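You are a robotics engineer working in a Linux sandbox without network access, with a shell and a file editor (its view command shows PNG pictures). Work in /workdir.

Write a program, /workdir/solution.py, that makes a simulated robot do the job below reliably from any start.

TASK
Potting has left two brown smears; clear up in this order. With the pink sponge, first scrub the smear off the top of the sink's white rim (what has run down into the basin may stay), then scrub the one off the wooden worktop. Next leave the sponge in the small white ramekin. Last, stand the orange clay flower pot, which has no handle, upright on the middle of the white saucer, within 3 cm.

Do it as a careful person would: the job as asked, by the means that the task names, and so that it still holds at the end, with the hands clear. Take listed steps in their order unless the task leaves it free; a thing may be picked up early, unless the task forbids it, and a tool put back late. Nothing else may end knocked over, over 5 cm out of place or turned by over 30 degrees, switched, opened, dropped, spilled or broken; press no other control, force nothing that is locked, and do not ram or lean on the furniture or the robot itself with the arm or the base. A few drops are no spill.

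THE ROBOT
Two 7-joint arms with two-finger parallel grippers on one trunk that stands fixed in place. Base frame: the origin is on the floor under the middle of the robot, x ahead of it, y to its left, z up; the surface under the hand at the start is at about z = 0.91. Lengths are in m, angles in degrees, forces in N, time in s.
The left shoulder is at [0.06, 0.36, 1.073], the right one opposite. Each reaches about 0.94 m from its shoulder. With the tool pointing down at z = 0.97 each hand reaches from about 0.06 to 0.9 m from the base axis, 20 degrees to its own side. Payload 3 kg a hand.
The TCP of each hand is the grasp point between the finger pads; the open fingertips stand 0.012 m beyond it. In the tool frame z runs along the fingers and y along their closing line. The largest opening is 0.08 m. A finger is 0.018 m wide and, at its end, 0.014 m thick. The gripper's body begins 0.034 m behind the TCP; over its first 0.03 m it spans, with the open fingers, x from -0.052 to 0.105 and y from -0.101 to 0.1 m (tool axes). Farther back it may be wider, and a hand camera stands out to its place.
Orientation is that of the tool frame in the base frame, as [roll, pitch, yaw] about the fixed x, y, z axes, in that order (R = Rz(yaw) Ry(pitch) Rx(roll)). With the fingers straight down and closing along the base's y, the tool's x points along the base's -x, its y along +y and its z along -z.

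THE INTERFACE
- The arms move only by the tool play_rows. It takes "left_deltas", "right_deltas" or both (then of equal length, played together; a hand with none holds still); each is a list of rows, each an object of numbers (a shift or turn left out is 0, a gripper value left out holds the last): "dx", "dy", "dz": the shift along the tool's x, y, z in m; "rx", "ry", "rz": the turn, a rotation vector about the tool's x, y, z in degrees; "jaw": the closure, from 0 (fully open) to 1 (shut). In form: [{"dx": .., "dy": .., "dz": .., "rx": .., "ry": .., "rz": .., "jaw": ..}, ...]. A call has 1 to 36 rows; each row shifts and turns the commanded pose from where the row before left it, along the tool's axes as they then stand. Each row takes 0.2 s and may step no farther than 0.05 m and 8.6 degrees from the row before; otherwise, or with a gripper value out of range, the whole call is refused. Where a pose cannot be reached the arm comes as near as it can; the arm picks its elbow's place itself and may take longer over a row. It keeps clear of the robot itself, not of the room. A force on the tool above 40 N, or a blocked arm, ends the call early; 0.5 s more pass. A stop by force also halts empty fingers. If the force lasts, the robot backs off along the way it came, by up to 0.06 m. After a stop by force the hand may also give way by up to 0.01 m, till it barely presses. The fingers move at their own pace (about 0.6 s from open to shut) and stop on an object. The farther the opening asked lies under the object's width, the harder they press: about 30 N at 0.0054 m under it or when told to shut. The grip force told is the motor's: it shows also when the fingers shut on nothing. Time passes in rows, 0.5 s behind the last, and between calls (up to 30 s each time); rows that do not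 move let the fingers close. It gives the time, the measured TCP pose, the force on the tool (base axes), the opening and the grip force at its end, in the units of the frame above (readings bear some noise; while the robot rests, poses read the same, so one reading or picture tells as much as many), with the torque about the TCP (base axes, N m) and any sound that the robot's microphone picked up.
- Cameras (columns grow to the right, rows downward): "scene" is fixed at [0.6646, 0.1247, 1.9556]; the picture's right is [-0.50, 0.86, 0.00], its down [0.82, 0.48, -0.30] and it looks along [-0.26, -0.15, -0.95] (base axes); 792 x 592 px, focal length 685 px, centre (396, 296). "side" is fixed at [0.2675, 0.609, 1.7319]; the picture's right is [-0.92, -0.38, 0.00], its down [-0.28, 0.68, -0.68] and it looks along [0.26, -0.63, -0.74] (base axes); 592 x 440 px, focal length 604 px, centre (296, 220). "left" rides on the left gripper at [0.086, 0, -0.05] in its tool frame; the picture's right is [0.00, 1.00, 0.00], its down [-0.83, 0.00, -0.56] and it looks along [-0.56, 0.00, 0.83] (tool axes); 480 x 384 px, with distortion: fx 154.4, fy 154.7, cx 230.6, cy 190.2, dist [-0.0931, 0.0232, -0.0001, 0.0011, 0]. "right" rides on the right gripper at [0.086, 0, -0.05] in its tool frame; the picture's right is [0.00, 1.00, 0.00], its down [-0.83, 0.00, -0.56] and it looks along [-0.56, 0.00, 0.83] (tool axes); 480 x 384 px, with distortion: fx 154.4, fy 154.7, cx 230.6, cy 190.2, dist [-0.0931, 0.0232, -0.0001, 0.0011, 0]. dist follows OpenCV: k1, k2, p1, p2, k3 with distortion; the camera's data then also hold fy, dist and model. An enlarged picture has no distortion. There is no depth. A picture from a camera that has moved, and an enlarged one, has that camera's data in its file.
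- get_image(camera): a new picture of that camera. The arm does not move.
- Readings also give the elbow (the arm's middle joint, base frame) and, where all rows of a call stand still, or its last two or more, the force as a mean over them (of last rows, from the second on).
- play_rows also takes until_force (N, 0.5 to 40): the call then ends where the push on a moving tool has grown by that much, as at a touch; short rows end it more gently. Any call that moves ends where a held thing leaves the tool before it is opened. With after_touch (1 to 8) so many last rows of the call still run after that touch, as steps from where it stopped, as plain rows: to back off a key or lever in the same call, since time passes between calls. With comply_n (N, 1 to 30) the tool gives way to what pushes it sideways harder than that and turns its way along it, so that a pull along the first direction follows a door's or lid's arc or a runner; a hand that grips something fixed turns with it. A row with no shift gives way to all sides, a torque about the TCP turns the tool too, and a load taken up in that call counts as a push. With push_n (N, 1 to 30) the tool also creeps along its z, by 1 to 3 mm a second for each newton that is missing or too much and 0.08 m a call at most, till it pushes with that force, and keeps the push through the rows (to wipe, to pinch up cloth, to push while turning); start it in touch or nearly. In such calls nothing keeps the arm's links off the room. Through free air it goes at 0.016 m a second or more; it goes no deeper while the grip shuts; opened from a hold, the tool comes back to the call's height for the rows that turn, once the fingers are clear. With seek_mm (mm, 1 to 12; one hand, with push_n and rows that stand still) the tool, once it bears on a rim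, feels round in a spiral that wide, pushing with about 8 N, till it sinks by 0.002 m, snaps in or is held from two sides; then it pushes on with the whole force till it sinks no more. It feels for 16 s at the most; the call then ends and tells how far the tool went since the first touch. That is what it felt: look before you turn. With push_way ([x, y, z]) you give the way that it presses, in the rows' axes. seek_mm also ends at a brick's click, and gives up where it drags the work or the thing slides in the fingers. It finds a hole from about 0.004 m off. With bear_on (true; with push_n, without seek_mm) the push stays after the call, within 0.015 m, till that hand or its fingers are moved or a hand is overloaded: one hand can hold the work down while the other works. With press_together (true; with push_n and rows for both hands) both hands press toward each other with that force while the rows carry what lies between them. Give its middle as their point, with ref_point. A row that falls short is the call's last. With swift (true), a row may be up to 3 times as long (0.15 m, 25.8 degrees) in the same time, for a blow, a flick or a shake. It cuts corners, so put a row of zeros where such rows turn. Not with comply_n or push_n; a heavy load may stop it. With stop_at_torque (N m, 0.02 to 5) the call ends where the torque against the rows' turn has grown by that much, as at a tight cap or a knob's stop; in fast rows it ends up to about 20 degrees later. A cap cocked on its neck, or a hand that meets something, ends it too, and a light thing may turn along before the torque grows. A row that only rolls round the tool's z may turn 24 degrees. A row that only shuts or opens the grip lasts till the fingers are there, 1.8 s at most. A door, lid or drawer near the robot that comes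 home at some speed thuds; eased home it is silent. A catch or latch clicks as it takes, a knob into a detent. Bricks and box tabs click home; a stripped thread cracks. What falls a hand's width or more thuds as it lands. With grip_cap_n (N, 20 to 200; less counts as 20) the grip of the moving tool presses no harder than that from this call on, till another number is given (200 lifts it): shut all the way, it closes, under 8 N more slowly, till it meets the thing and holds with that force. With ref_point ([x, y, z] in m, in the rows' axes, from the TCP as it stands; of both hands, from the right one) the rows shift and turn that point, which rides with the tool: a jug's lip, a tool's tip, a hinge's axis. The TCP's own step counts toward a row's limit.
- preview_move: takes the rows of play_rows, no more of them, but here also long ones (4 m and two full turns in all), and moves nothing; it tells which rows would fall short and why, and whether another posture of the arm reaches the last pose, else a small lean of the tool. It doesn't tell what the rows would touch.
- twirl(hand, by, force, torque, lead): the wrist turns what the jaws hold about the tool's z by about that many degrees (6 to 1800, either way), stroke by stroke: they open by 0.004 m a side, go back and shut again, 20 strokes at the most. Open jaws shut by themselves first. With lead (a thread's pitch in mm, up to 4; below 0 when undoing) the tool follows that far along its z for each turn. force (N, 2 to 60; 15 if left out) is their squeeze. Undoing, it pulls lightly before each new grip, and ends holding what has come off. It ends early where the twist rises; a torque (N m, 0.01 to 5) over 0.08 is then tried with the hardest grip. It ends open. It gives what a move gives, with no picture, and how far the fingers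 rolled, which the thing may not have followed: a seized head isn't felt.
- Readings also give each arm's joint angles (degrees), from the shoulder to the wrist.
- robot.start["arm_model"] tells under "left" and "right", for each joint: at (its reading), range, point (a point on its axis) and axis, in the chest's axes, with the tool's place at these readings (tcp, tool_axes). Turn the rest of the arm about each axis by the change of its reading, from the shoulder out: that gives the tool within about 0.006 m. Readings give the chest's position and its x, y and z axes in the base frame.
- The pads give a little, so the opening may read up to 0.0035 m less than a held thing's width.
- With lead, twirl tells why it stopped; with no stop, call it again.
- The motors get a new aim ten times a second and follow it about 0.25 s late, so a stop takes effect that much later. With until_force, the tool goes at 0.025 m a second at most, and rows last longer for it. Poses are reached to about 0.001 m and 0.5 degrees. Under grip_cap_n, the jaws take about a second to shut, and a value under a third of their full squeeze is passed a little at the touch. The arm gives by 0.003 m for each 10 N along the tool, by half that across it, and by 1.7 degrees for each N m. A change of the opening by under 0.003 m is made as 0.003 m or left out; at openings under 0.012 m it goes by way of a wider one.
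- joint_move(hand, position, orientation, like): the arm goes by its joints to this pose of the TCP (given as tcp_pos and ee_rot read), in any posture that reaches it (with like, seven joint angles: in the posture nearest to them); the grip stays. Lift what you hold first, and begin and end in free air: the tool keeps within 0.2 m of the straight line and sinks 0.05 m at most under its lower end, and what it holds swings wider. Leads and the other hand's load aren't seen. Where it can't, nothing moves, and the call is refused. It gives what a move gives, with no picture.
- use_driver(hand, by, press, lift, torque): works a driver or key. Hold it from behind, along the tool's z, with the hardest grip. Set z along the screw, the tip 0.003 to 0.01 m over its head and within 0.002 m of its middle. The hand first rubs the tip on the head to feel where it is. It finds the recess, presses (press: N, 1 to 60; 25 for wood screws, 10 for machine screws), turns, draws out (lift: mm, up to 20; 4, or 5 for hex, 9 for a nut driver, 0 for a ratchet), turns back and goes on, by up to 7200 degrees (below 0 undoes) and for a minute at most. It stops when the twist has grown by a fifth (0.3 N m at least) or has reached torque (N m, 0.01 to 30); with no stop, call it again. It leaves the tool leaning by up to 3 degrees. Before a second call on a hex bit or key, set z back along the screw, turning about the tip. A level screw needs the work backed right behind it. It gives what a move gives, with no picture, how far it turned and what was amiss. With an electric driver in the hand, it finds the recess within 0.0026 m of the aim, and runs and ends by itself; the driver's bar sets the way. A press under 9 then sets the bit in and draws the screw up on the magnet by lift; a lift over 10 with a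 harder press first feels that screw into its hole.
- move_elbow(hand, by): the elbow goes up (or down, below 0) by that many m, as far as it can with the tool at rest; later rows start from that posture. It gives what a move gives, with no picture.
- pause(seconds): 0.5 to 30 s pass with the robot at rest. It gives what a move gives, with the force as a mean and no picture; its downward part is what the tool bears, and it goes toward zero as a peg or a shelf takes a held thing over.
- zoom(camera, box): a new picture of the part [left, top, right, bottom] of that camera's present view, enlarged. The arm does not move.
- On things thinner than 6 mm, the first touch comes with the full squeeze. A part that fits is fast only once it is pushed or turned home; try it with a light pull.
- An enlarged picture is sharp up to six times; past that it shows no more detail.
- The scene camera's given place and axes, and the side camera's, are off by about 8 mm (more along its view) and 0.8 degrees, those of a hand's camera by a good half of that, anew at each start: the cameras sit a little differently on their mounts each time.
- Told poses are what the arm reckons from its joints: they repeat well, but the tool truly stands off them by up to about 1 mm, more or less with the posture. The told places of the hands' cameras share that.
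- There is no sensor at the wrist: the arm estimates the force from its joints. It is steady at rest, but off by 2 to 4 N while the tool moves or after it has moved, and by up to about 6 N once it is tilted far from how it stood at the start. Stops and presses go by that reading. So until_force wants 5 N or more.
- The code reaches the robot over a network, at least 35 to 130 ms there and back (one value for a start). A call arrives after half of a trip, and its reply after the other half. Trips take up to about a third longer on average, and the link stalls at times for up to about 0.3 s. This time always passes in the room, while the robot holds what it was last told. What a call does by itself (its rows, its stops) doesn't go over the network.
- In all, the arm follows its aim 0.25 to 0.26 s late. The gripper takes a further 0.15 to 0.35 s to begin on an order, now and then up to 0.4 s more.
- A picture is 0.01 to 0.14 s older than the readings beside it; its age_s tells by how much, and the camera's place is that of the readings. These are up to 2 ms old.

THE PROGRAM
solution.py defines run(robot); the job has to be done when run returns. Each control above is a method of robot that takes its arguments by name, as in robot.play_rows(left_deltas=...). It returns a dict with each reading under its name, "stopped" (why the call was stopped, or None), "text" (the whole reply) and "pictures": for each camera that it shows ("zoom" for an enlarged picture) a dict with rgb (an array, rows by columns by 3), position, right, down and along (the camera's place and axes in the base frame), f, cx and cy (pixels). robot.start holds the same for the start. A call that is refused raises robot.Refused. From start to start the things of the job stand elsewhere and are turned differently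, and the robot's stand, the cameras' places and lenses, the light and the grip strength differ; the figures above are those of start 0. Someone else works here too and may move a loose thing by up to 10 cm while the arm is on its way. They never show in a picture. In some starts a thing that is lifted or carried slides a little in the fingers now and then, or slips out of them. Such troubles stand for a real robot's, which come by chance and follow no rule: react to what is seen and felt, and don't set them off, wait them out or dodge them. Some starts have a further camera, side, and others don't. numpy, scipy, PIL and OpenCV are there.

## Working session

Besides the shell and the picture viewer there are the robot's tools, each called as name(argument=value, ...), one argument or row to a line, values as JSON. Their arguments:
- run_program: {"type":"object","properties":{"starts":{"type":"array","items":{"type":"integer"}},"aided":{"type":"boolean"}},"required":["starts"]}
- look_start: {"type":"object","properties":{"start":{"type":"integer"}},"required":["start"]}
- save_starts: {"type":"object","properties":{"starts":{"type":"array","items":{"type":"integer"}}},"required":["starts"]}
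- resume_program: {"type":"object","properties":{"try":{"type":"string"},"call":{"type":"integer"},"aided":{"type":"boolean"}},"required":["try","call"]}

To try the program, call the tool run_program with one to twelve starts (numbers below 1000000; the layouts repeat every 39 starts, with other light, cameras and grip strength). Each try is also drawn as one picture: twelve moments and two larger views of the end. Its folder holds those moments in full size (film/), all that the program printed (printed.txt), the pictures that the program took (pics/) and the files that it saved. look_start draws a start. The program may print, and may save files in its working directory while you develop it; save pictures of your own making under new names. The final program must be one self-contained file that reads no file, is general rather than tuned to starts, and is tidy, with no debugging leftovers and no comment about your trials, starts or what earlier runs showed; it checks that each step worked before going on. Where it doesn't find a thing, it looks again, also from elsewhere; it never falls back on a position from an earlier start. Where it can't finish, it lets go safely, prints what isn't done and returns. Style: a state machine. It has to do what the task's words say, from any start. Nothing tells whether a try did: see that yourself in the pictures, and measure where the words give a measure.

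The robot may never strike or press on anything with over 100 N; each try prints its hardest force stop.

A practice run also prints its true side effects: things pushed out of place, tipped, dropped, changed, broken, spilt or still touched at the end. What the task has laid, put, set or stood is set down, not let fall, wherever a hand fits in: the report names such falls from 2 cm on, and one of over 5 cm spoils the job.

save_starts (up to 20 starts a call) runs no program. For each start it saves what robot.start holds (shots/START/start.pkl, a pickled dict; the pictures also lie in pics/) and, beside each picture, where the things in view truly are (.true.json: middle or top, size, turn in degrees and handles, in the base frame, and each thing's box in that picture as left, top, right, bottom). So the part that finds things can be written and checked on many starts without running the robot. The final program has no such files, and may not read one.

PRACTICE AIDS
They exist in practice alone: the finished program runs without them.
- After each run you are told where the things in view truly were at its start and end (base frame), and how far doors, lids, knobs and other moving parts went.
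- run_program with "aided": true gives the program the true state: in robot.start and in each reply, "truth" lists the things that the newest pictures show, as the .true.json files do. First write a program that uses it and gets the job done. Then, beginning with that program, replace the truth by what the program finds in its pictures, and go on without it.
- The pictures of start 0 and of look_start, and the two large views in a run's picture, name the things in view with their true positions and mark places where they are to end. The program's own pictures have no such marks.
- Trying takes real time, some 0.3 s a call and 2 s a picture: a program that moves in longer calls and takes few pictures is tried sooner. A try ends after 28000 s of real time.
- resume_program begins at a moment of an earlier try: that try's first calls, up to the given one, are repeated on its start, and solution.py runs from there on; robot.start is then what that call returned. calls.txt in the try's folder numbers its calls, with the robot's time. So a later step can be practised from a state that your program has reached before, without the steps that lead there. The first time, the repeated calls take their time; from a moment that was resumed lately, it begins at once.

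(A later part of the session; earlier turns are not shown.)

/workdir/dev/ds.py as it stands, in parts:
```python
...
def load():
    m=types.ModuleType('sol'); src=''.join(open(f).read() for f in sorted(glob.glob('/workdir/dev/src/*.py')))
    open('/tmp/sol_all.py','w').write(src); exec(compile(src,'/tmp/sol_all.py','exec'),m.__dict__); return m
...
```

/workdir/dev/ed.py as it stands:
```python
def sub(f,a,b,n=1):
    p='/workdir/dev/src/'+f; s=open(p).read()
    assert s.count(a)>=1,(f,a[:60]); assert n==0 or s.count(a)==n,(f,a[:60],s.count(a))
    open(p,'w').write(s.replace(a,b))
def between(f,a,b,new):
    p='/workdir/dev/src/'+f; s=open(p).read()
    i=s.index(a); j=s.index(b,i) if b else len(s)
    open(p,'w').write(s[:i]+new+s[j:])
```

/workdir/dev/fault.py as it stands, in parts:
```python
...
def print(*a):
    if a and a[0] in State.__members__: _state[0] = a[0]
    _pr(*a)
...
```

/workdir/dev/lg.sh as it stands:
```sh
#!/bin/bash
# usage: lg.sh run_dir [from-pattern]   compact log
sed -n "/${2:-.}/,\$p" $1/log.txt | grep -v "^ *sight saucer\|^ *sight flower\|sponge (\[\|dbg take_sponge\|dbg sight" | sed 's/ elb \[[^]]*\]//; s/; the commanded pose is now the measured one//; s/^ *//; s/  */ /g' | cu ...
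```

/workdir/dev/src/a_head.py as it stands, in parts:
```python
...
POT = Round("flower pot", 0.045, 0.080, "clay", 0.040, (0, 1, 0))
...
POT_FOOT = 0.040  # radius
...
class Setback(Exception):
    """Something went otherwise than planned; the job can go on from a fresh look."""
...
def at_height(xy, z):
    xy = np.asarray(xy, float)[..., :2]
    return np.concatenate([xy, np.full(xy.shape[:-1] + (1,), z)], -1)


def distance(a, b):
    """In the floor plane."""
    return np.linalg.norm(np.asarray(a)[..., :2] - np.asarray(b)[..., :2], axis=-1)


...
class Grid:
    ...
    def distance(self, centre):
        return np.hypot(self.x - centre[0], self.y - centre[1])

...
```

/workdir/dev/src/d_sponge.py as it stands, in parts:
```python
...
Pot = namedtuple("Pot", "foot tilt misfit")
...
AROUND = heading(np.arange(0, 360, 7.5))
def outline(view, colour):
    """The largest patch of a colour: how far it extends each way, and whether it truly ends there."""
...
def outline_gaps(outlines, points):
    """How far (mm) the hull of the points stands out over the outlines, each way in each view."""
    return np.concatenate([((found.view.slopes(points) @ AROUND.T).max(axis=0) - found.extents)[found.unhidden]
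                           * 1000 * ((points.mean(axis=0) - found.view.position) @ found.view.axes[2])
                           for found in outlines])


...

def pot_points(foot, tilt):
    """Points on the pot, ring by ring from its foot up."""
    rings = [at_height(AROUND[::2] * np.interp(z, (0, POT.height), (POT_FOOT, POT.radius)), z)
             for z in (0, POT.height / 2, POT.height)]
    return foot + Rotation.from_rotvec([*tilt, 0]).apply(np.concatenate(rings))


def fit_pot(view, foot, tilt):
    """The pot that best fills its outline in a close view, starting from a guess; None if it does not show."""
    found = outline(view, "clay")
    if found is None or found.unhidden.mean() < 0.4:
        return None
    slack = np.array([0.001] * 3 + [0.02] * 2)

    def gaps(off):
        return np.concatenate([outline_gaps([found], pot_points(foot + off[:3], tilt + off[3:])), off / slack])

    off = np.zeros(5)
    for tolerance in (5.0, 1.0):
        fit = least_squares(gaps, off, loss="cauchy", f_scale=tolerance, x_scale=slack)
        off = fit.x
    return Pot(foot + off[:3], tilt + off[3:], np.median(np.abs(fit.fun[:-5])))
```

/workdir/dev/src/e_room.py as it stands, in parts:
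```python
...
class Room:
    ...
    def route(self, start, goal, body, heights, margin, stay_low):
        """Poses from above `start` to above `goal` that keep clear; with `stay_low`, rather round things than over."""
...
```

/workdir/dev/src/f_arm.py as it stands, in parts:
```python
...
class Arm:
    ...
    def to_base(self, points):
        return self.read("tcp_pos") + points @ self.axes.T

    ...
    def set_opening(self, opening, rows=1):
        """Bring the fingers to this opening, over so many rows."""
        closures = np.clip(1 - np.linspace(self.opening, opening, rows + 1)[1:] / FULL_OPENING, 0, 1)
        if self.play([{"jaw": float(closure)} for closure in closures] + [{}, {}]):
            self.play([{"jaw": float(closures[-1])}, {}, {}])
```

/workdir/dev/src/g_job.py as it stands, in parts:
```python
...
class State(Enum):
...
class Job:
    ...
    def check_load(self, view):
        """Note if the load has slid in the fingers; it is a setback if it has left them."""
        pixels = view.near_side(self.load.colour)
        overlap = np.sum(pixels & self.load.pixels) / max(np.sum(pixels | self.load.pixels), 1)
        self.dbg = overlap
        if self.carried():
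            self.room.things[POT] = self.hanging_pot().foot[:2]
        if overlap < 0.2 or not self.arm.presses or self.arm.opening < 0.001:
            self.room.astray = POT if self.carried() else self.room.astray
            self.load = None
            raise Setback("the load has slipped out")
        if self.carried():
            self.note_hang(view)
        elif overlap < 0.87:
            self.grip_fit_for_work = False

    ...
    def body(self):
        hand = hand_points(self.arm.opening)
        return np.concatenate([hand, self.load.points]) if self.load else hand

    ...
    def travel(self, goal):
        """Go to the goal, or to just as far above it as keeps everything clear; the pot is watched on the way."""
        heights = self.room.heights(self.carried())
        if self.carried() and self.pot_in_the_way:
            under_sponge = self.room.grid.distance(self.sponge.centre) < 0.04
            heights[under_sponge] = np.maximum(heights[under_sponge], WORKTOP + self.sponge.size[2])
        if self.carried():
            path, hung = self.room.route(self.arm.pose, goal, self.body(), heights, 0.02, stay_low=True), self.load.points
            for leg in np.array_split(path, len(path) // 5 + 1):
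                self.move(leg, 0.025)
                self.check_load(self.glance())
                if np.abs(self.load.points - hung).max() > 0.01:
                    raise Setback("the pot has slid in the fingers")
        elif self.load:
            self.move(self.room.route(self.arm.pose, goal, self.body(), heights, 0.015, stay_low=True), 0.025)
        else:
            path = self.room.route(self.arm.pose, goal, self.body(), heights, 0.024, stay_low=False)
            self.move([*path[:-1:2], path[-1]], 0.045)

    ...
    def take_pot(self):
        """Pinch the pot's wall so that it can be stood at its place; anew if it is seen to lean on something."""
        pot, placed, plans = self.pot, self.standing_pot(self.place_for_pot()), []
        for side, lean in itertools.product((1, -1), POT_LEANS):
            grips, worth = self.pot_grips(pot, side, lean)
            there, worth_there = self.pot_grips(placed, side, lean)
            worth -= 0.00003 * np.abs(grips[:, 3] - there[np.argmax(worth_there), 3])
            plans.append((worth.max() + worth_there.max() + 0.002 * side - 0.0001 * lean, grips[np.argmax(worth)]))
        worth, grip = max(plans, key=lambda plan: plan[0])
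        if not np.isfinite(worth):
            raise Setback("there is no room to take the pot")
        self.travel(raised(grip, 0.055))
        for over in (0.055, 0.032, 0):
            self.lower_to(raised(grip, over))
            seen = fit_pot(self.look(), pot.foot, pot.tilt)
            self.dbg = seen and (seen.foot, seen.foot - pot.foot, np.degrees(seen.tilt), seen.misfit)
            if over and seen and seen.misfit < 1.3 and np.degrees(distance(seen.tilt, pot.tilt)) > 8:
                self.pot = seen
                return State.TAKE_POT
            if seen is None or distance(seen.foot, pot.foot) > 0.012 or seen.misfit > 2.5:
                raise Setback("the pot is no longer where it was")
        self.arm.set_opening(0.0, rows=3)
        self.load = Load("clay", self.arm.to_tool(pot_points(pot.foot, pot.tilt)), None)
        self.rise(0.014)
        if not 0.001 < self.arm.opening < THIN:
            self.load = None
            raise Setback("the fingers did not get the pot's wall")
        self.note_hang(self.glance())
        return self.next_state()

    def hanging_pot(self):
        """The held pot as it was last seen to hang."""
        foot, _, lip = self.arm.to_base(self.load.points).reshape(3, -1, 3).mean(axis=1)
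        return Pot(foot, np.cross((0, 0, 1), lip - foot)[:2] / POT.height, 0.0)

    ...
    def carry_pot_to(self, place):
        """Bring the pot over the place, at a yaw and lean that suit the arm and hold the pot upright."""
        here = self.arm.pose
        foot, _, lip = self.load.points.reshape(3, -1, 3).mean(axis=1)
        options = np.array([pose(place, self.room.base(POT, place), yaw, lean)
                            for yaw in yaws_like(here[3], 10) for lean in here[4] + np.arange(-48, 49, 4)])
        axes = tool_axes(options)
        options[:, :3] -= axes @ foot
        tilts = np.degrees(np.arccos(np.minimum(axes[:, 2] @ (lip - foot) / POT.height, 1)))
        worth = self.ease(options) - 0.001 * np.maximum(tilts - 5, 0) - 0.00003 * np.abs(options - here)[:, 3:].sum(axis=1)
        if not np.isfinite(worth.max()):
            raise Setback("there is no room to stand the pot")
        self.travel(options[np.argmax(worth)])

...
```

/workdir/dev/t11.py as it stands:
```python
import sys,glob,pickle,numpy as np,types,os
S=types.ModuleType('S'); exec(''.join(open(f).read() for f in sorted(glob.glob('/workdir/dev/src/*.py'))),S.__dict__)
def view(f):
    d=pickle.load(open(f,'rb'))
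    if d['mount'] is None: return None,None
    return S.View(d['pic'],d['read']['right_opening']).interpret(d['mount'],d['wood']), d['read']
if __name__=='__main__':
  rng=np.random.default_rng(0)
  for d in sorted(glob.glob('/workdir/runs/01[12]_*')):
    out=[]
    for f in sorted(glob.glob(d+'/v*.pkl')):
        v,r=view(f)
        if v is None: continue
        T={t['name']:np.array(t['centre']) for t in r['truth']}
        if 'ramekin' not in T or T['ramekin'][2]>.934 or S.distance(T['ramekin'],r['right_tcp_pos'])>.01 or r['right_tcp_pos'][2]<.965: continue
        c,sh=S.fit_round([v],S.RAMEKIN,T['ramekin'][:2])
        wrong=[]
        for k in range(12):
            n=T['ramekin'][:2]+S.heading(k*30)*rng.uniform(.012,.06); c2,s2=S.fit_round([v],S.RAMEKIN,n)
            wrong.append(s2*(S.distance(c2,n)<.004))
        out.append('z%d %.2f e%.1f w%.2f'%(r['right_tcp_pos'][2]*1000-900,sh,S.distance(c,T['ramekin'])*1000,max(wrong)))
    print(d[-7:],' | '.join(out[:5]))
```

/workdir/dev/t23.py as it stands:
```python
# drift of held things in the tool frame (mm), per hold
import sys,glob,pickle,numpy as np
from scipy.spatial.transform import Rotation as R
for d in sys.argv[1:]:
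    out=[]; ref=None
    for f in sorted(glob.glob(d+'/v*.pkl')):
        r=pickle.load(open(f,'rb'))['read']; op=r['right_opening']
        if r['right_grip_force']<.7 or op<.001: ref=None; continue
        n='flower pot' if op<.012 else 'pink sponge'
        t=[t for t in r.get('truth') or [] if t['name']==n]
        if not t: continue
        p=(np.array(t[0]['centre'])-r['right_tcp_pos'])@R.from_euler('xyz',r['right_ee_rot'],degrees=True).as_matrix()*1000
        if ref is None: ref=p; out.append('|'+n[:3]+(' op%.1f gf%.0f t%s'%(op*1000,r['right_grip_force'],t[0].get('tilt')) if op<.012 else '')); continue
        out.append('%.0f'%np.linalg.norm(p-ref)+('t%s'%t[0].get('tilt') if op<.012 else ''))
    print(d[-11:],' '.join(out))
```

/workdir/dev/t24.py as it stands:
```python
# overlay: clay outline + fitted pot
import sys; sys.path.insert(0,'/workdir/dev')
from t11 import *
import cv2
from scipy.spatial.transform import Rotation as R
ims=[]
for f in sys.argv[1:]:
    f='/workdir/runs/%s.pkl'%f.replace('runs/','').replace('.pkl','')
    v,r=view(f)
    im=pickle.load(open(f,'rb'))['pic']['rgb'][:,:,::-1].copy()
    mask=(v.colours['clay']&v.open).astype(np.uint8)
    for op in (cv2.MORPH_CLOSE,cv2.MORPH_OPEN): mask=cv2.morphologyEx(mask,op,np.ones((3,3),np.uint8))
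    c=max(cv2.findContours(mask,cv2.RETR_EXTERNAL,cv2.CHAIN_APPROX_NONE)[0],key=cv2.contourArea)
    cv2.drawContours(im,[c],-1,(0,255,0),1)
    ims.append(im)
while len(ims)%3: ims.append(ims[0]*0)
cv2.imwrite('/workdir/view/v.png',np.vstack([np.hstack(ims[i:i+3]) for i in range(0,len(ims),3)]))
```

```bash
cd /workdir; for s in 19 16 4; do echo == $s; dev/lg.sh runs/019_start$s TAKE_POT | grep "note_hang\|check_load\|^pic\|setback" | sed 's/np.float64//g; s/array//g; s/dbg //; s/op 0.*//' | awk '/^pic/{printf "\n%s %s ", $1,$2; next} {printf "%s ", $0}' | grep note_hang | sed 's/check_load \(0\.[0-9][0-9]\)[0-9]*/\1/; s/note_hang//; s/(\(0\.[0-9][0-9]\)[0-9]*))/\1/' | cut -c1-130; done; python3 dev/t23.py runs/019_start{19,16,4}
```

```text
== 19
pic 24  (([ 0.0264, -0.0355, 0.0676]), ([ 2.1247, -1.0503]), 0.12 
pic 25 0.98  (([ 0.0267, -0.0365, 0.0689]), ([ 1.2021, -1.3345]), 0.34 
pic 26 0.97  (([ 0.0259, -0.037 , 0.0691]), ([ 0.6839, -1.6721]), 0.31 
pic 27 0.95  (([ 0.0257, -0.0363, 0.0693]), ([ 0.4938, -2.7856]), 0.33 
pic 28 0.95  (([ 0.0257, -0.0365, 0.0694]), ([ 0.182 , -3.3709]), 0.37 
pic 29 0.95  (([ 0.0258, -0.0368, 0.0693]), ([ 0.1157, -3.1172]), 0.50 
pic 30 0.98  (([ 0.0259, -0.037 , 0.069 ]), ([ 0.0067, -3.0743]), 0.58 159.0 setback: the saucer has left its place 
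pic 31 0.98  (([ 0.0255, -0.0375, 0.069 ]), ([ 0.1483, -3.2114]), 0.52 
pic 32 0.98  (([ 0.0256, -0.0379, 0.0692]), ([-2.6532, 3.3044]), 0.43 
pic 33 0.96  (([ 0.0252, -0.0381, 0.0695]), ([-3.1871, 11.6521]), 0.40 164.3 setback: the pot has slid in the fingers 
pic 34 0.97  (([ 0.0254, -0.0386, 0.0698]), ([-3.0215, 11.7028]), 0.34 
pic 35 0.98  (([ 0.0252, -0.0386, 0.0701]), ([-2.2849, 14.7882]), 0.36 
pic 36 0.98  (([ 0.0253, -0.0381, 0.0702]), ([-1.5782, 17.8824]), 0.34 
pic 37 0.98  (([ 0.0256, -0.0381, 0.0696]), ([-1.3717, 17.9083]), 0.39 
pic 38 0.97  (([ 0.0244, -0.0383, 0.07 ]), ([ 3.1533, 17.9679]), 0.10 170.8 setback: the pot has slid in the fingers 
pic 39 0.98  (([ 0.0249, -0.0381, 0.07 ]), ([ 3.4735, 18.2767]), 0.29 
pic 40 0.97  (([ 0.0255, -0.0371, 0.0685]), ([ 7.168 , 14.6884]), 0.19 
pic 41 0.98  (([ 0.0254, -0.0371, 0.0678]), ([7.37 , 9.4033]), 0.26 175.5 setback: the pot has slid in the fingers 
pic 42 0.98  (([ 0.0257, -0.0367, 0.0678]), ([8.0917, 9.2477]), 0.29 
pic 43 0.98  (([ 0.0258, -0.0367, 0.0671]), ([7.2214, 5.171 ]), 0.32 
pic 44 0.97  (([ 0.0258, -0.0363, 0.0677]), ([4.4681, 2.9062]), 0.26 180.2 setback: the pot has slid in the fingers 
pic 45 0.98  (([ 0.0253, -0.0366, 0.0676]), ([4.374 , 3.2329]), 0.36 
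pic 46 0.98  (([ 0.0256, -0.0368, 0.0672]), ([3.7719, 2.4859]), 0.45 
pic 47 0.98  (([ 0.0256, -0.0369, 0.0672]), ([3.6544, 2.7443]), 0.34 
pic 48 0.97  (([ 0.0261, -0.0367, 0.067 ]), ([3.9489, 2.4644]), 0.36 185.5 setback: the pot has slid in the fingers 
pic 49 0.98  (([ 0.0264, -0.0366, 0.067 ]), ([4.4656, 2.4969]), 0.35 
pic 50 0.98  (([ 0.0265, -0.0363, 0.0674]), ([3.8211, 3.6374]), 0.30 
pic 51 0.98  (([ 0.0261, -0.0369, 0.0683]), ([2.8112, 3.9504]), 0.23 190.1 setback: the pot has slid in the fingers 
pic 52 0.98  (([ 0.0249, -0.0372, 0.069 ]), ([2.468 , 3.8272]), 0.22 
pic 53 0.98  (([ 0.0257, -0.0375, 0.0688]), ([1.1862, 4.5841]), 0.28 
pic 54 0.98  (([ 0.0257, -0.0369, 0.0697]), ([0.2876, 4.2921]), 0.17 194.8 setback: the pot has slid in the fingers 
pic 55 0.99  (([ 0.0257, -0.0375, 0.0696]), ([0.0258, 4.1604]), 0.23 
pic 56 0.99  (([ 0.0256, -0.0375, 0.0694]), ([-0.0386, 4.1904]), 0.20 
pic 57 0.99  (([ 0.0255, -0.0375, 0.0696]), ([-0.0006, 3.9479]), 0.19 
pic 58 0.98  (([ 0.0251, -0.0382, 0.07 ]), ([-0.5984, 3.7206]), 0.34 
pic 59 0.98  (([ 0.0251, -0.0385, 0.0705]), ([-0.9793, 3.5083]), 0.30 
== 16
pic 36  (([ 0.0249, -0.0357, 0.0662]), ([ 1.8791, -2.0233]), 0.15 
pic 37 0.97  (([ 0.0235, -0.0351, 0.0689]), ([ 2.7365, -3.2456]), 0.17 
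pic 38 0.98  (([ 0.0227, -0.0356, 0.0699]), ([ 2.6505, -4.2761]), 0.26 
pic 39 0.98  (([ 0.022 , -0.0362, 0.0699]), ([ 1.7084, -7.291 ]), 0.21 
pic 40 0.96  (([ 0.0212, -0.0341, 0.0715]), ([ 2.9923, -9.0491]), 0.23 215.7 setback: the pot has slid in the fingers 
pic 41 0.98  (([ 0.0216, -0.035 , 0.0722]), ([ 2.9003, -8.6879]), 0.33 
pic 42 0.98  (([ 0.0211, -0.0348, 0.0722]), ([ 3.7597, -6.3869]), 0.29 
pic 43 0.96  (([ 0.0211, -0.0348, 0.0731]), ([ 3.8433, -4.5195]), 0.41 220.1 setback: the pot has slid in the fingers 
pic 44 0.98  (([ 0.0199, -0.0345, 0.0727]), ([ 3.9584, -4.7782]), 0.33 
pic 45 0.97  (([ 0.0202, -0.0355, 0.0725]), ([ 3.3263, -4.9587]), 0.54 
pic 46 0.99  (([ 0.0202, -0.0357, 0.0726]), ([ 3.2736, -4.9858]), 0.42 
pic 47 0.96  (([ 0.0194, -0.0358, 0.0731]), ([ 6.3599, -7.2705]), 0.84 
pic 48 0.98  (([ 0.0188, -0.0364, 0.0735]), ([ 5.8755, -7.7465]), (1.015011463823261)) 
== 4
pic 24  (([ 0.0242, -0.0359, 0.0668]), ([ 1.7667, -2.3275]), 0.15 
pic 25 0.97  (([ 0.0244, -0.0352, 0.0662]), ([ 1.3691, -2.2879]), 0.15 
pic 26 0.97  (([ 0.0245, -0.0358, 0.0666]), ([ 1.2994, -1.5495]), 0.19 
pic 27 0.98  (([ 0.0239, -0.0364, 0.0676]), ([ 0.9922, -1.5891]), 0.26 
pic 28 0.98  (([ 0.024 , -0.0369, 0.0686]), ([ 0.7577, -1.862 ]), 0.16 148.4 setback: stopped in row 3 (right hand): the held thin
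pic 36  (([ 0.0229, -0.0377, 0.0641]), ([ 11.8854, -27.7478]), 0.38 
pic 37 0.94  (([ 0.024 , -0.0376, 0.0641]), ([ 6.603 , -22.2403]), 0.33 
pic 38 0.97  (([ 0.0241, -0.0378, 0.0645]), ([ 2.8662, -15.4116]), 0.36 
pic 39 0.97  (([ 0.0275, -0.0355, 0.059 ]), ([-1.9573, -2.4097]), 0.46 176.5 setback: the pot has slid in the fingers 
pic 40 0.97  (([ 0.0286, -0.0351, 0.0628]), ([1.8329, 4.6387]), 0.31 
pic 41 0.97  (([ 0.0259, -0.0357, 0.0567]), ([-2.2794, -8.0978]), 0.24 178.9 setback: the pot has slid in the fingers 
pic 42 0.98  (([ 0.0247, -0.0377, 0.0639]), ([-0.1181, -7.4591]), 0.45 
pic 43 0.98  (([ 0.026 , -0.0352, 0.0552]), ([-2.7291, -6.1727]), 0.36 
pic 44 0.99  (([ 0.0257, -0.037 , 0.0642]), ([-1.607, 0.05 ]), 0.16 
pic 45 0.99  (([ 0.0256, -0.037 , 0.0643]), ([-1.4743, 0.1398]), 0.16 
pic 46 0.99  (([ 0.0258, -0.0371, 0.0641]), ([-1.7441, -0.2573]), 0.17 
pic 47 0.99  (([ 0.0256, -0.0374, 0.0641]), ([-2.2121, 0.121 ]), 0.22 
pic 48 0.99  (([ 0.0255, -0.0375, 0.0641]), ([-2.2238, -0.0419]), 0.21 
pic 49 0.97  (([ 0.029 , -0.0353, 0.0634]), ([-0.561 , 9.4207]), 0.63 
pic 50 0.99  (([ 0.029 , -0.0351, 0.063 ]), ([-0.3881, 9.3969]), 0.55 
019_start19 |pin 0 1 1 1 1 0 3 |flo op3.7 gf22 t4 1t3 1t3 1t3 1t3 1t3 1t3 1t3 1t7 1t15 0t15 0t19 1t22 1t22 1t22 0t22 1t19 1t14 1t14 0t10 1t8 1t8 1t7 1t7 1t7 1t7 1t7 1t7 1t7 1t7 1t7 1t7 1t7 1t7 1t7 0t7
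019_start16 |pin 1 |pin 0 |pin 1 1 0 0 1 1 3 |flo op8.0 gf24 t4 1t5 1t5 1t5 3t7 3t7 4t6 4t7 4t7 4t6 4t6 4t7 4t6
/019_start4 |pin 1 1 1 1 1 1 3 |flo op3.6 gf45 t4 1t3 1t3 1t3 1t3 |flo op3.6 gf45 t22 1t15 1t8 1t3 1t3 0t3 1t3 1t3 1t5 1t5 1t5 1t5 1t5 1t5 1t5
```

```bash
cd /workdir; python3 dev/t24.py 019_start19/v0{31,33,38,41,48,51}
```

```text
(no output)
```

View /workdir/view/v.png

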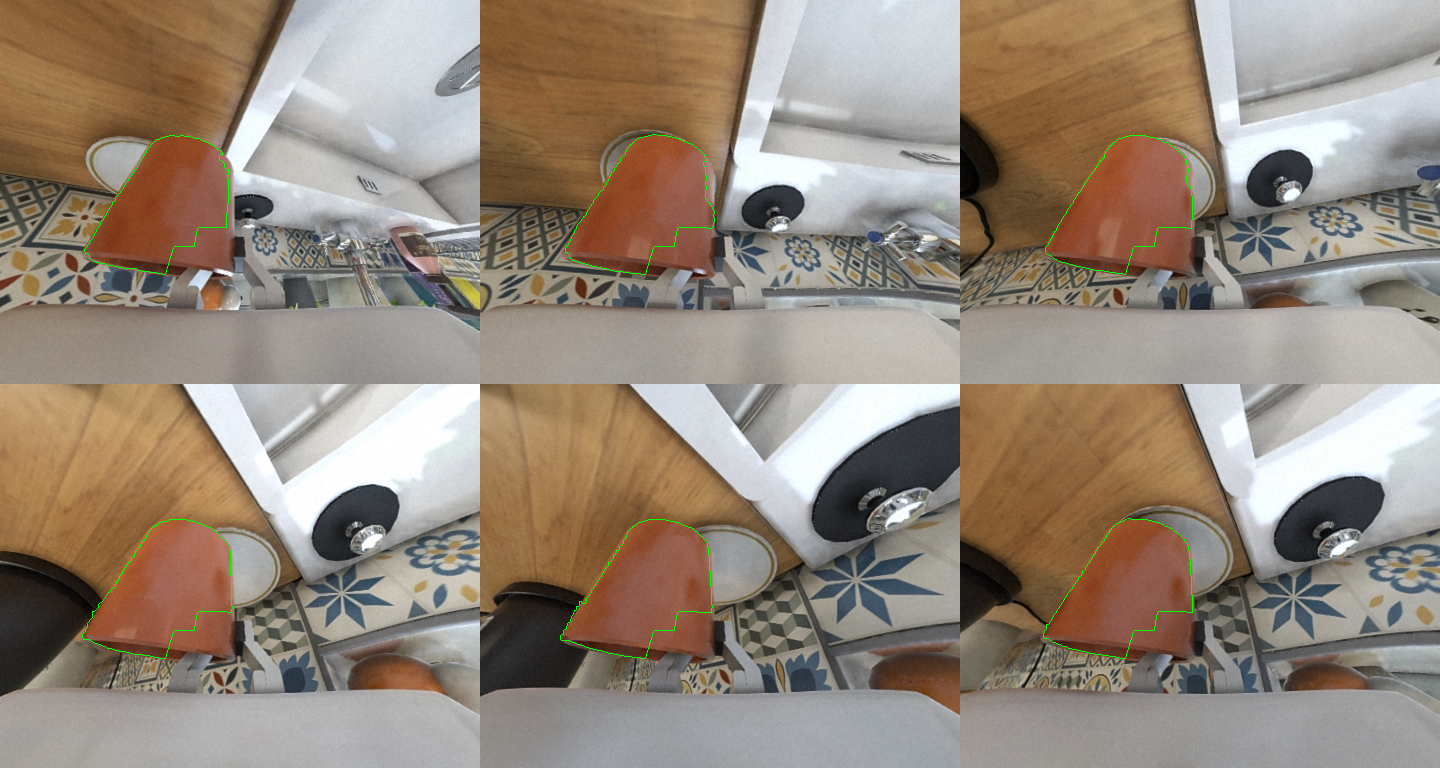

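```bash
cd /workdir; cat > dev/t30.py <<'E'
# held pot: keep the old hang unless its median gap grows
import sys; sys.path.insert(0,'/workdir/dev')
from t11 import *
from scipy.spatial.transform import Rotation as R
from multiprocessing import Pool
def one(d):
  out=[]
  for keep in (0,.7,1.0,1.3):
    ref=None; prev=None
    for f in sorted(glob.glob(d+'/v*.pkl')):
        r=pickle.load(open(f,'rb'))['read']; op=r['right_opening']
        if r['right_grip_force']<.7 or not .001<op<.012: ref=None; prev=None; continue
        t=[t for t in r.get('truth') or [] if t['name']=='flower pot']
        if not t: continue
        v,_=view(f); c=np.array(t[0]['centre']); A=R.from_euler('xyz',r['right_ee_rot'],degrees=True).as_matrix(); P=np.array(r['right_tcp_pos'])
        ct=(c-P)@A; moved=0 if ref is None else np.linalg.norm(ct-ref)*1000; ref=ct
        gap=0
        if prev is None: g=(c-[0,0,.04],np.zeros(2)); pts=None
        else:
            pts=P+prev@A.T; foot,_,lip=pts.reshape(3,-1,3).mean(1); g=(foot,np.cross((0,0,1),lip-foot)[:2]/.08)
            gap=np.median(np.abs(S.outline_gaps([S.outline(v,'clay')],pts)))
        if pts is None or gap>keep:
            p=S.fit_pot(v,*g) or S.Pot(*g,9); pts=S.pot_points(p.foot,p.tilt)
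        new=(pts-P)@A; ax=lambda q:q.reshape(3,-1,3).mean(1)
        foot,_,lip=ax(pts); tilt=np.degrees(np.arccos(min((lip-foot)[2]/.08,1)))
        out.append((f[-22:-4],[keep,moved,gap,np.linalg.norm(pts.mean(0)-c)*1000,tilt-t[0].get('tilt',0),0 if prev is None else np.linalg.norm(ax(new)-ax(prev),axis=1).max()*1000]))
        prev=new
  return out
if __name__=='__main__':
    res=sum(Pool(8).map(one,sys.argv[1:]),[]); A=np.array([r for _,r in res]); np.set_printoptions(precision=1,suppress=True,linewidth=200)
    for k in np.unique(A[:,0]):
        M=A[A[:,0]==k]; still=M[:,1]<2.5; print('keep',k,len(M))
        for q in (50,90,97,100): print('  ',q,np.percentile(np.abs(M[still,2:]),q,axis=0))
        if k==1.0: print(M[~still,1:])
E
python3 dev/t30.py runs/015_* runs/016_* runs/017_* runs/018_* runs/019_*
```

```text
keep 0.0 362
   50 [0.6 2.3 1.2 0.8]
   90 [1.4 4.  3.  3.1]
   97 [2.  5.9 4.  7.7]
   100 [ 4.2 11.6  6.4 19.4]
keep 0.7 362
   50 [0.7 2.3 1.3 0. ]
   90 [1.4 4.  3.1 2.8]
   97 [2.  5.8 4.4 7.2]
   100 [ 4.2 11.6  6.4 19.4]
keep 1.0 362
   50 [0.7 2.2 1.3 0. ]
   90 [1.5 3.7 2.7 2.3]
   97 [2.  5.5 3.8 5.3]
   100 [ 4.2 11.6  6.4 19.4]
[[ 5.7  4.7  2.2 -1.8  7.9]
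 [ 7.5  4.9  1.8  1.2 15.3]
 [ 6.8  4.7  1.9 -1.1  7.5]
 [31.9 30.   1.7  1.  46.2]
 [ 2.8  3.8  0.8  0.5  5. ]
 [ 7.3  4.4  2.4 -0.6  8.2]
 [ 2.5  1.7  2.4  2.6  6.2]]
keep 1.3 362
   50 [0.8 2.3 1.3 0. ]
   90 [1.6 3.9 3.1 2.5]
   97 [2.1 5.5 5.1 6.2]
   100 [ 4.2 11.  10.1 11.6]
```

```bash
cd /workdir; python3 dev/t24.py 019_start11/v0{38,39,40,41,44,45}
```

```text
(no output)
```

View /workdir/view/v.png

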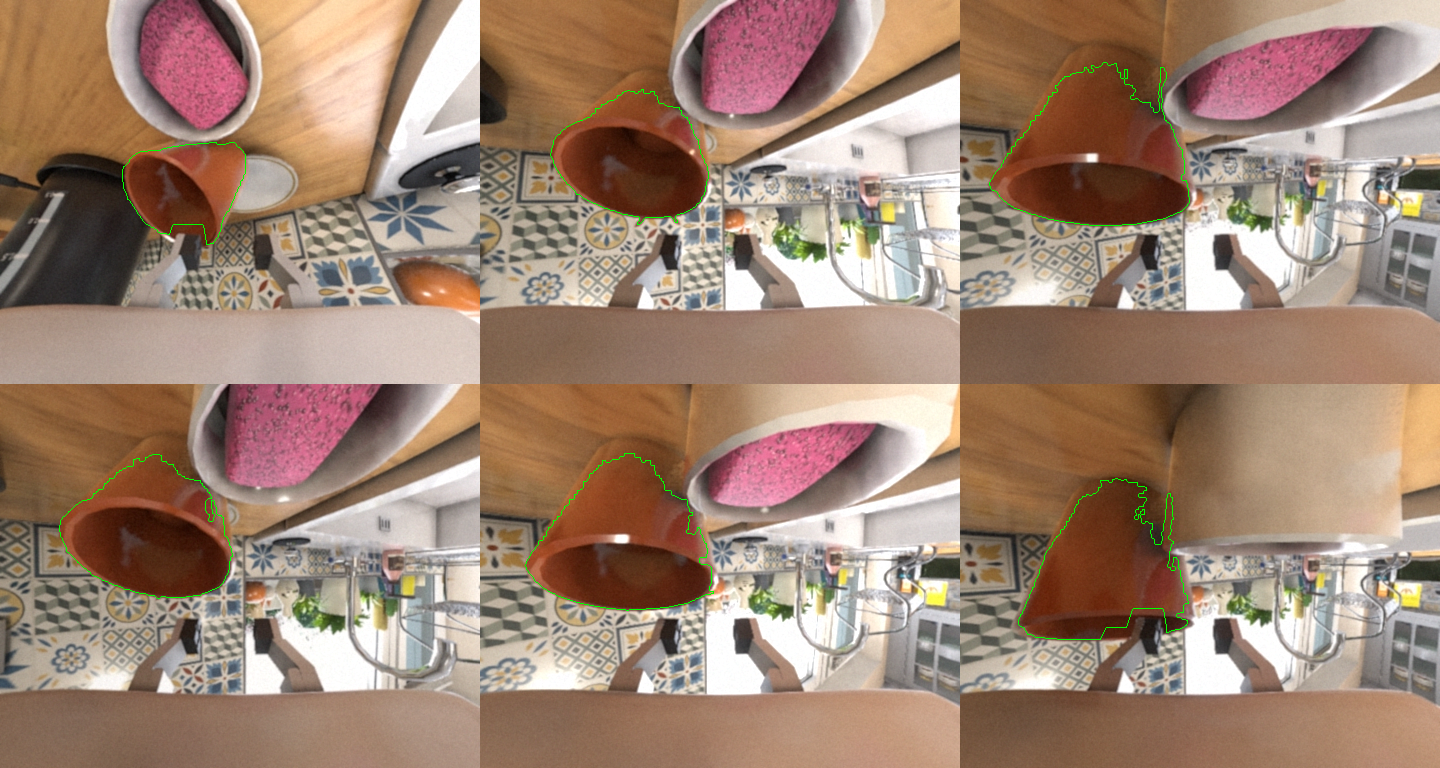

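```bash
cd /workdir; python3 - <<'E'
import sys; sys.path.insert(0,'/workdir/dev')
from ed import *
G='g_job.py'
between('d_sponge.py',"def pot_points(","def fit_pot(",'''def pot_points(foot, tilt, heights=(0, POT.height / 2, POT.height)):
    """Points on the pot, ring by ring."""
    rings = [at_height(AROUND[::2] * np.interp(z, (0, POT.height), (POT_FOOT, POT.radius)), z) for z in heights]
    return foot + Rotation.from_rotvec([*tilt, 0]).apply(np.concatenate(rings))


def pot_ends(points):
    """The middles of the foot and of the lip, from the pot's points."""
    return points.reshape(3, -1, 3).mean(axis=1)[[0, -1]]


def lip_shift(pot, other):
    """How far the lips of two poses of the pot lie apart at the most."""
    lips = [pot_points(each.foot, each.tilt, [POT.height]) for each in (pot, other)]
    return np.linalg.norm(lips[0] - lips[1], axis=1).max()


''')
sub(G,"foot, _, lip = self.arm.to_base(self.load.points).reshape(3, -1, 3).mean(axis=1)","foot, lip = pot_ends(self.arm.to_base(self.load.points))")
sub(G,"foot, _, lip = self.load.points.reshape(3, -1, 3).mean(axis=1)","foot, lip = pot_ends(self.load.points)")
sub(G,'''            path, hung = self.room.route(self.arm.pose, goal, self.body(), heights, 0.02, stay_low=True), self.load.points
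''','''            path = self.room.route(self.arm.pose, goal, self.body(), heights, 0.02, stay_low=True)
            hung = pot_ends(self.load.points)
''')
sub(G,"if np.abs(self.load.points - hung).max() > 0.01:","if np.abs(pot_ends(self.load.points) - hung).max() > 0.01:")
between(G,"            self.dbg = seen and (seen.foot, seen.foot - pot.foot","        self.arm.set_opening(0.0, rows=3)",'''            self.dbg = seen and (seen.foot, lip_shift(seen, pot), np.degrees(seen.tilt), seen.misfit)
            if seen and seen.misfit < 2.5 and lip_shift(seen, pot) < 0.012:
                continue
            if over and seen and seen.misfit < 1.5 and np.degrees(np.linalg.norm(seen.tilt)) > 8:
                self.pot = seen
                return State.TAKE_POT
            raise Setback("the pot is no longer where it was")
''')
E
cat > dev/t31.py <<'E'
# lip shift of standing-pot fits against the truth-placed upright pot
import sys,re; sys.path.insert(0,'/workdir/dev')
from t11 import *
from multiprocessing import Pool
def one(d):
    out=[]; state=None
    for l in open(d+'/log.txt'):
        m=re.match(r' *[\d.]+ ([A-Z_]+)$',l)
        if m: state=m[1]
        m=re.match(r' *pic (\d+)',l)
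        if not m or state!='TAKE_POT': continue
        f=d+'/v%03d.pkl'%int(m[1]); v,r=view(f); T={t['name']:t for t in r['truth']}; z=r['right_tcp_pos'][2]
        if r['right_grip_force']>.7 or 'flower pot' not in T or T['flower pot'].get('tilt',0)>1 or S.distance(T['flower pot']['centre'],r['right_tcp_pos'])>.05: continue
        p=S.Pot(np.array(T['flower pot']['centre'])-[0,0,.04],np.zeros(2),0); s=S.fit_pot(v,*p[:2])
        out.append([z,S.lip_shift(s,p)*1000,np.degrees(np.linalg.norm(s.tilt)),s.misfit] if s else [z,99,99,99])
    return out
if __name__=='__main__':
    M=np.array(sum(Pool(8).map(one,sys.argv[1:]),[])); np.set_printoptions(precision=2,suppress=True)
    for lo,hi in((.9,.99),(.99,1.02),(1.02,1.1)):
        m=M[(M[:,0]>lo)&(M[:,0]<hi)]; print(len(m),np.percentile(m,[50,90,100],axis=0).tolist())
E
python3 dev/t31.py runs/01[5-9]_* | sed 's/\([0-9]\.[0-9][0-9]\)[0-9]*/\1/g'
```

```text
47 [[0.97, 3.92, 2.48, 0.55], [0.97, 6.34, 4.07, 0.81], [0.97, 7.39, 4.96, 1.07]]
47 [[1.01, 1.23, 0.44, 0.52], [1.01, 2.00, 0.85, 0.64], [1.01, 5.17, 1.44, 0.83]]
23 [[1.05, 2.86, 1.47, 0.46], [1.06, 5.03, 4.08, 0.60], [1.07, 5.17, 5.69, 0.73]]
```

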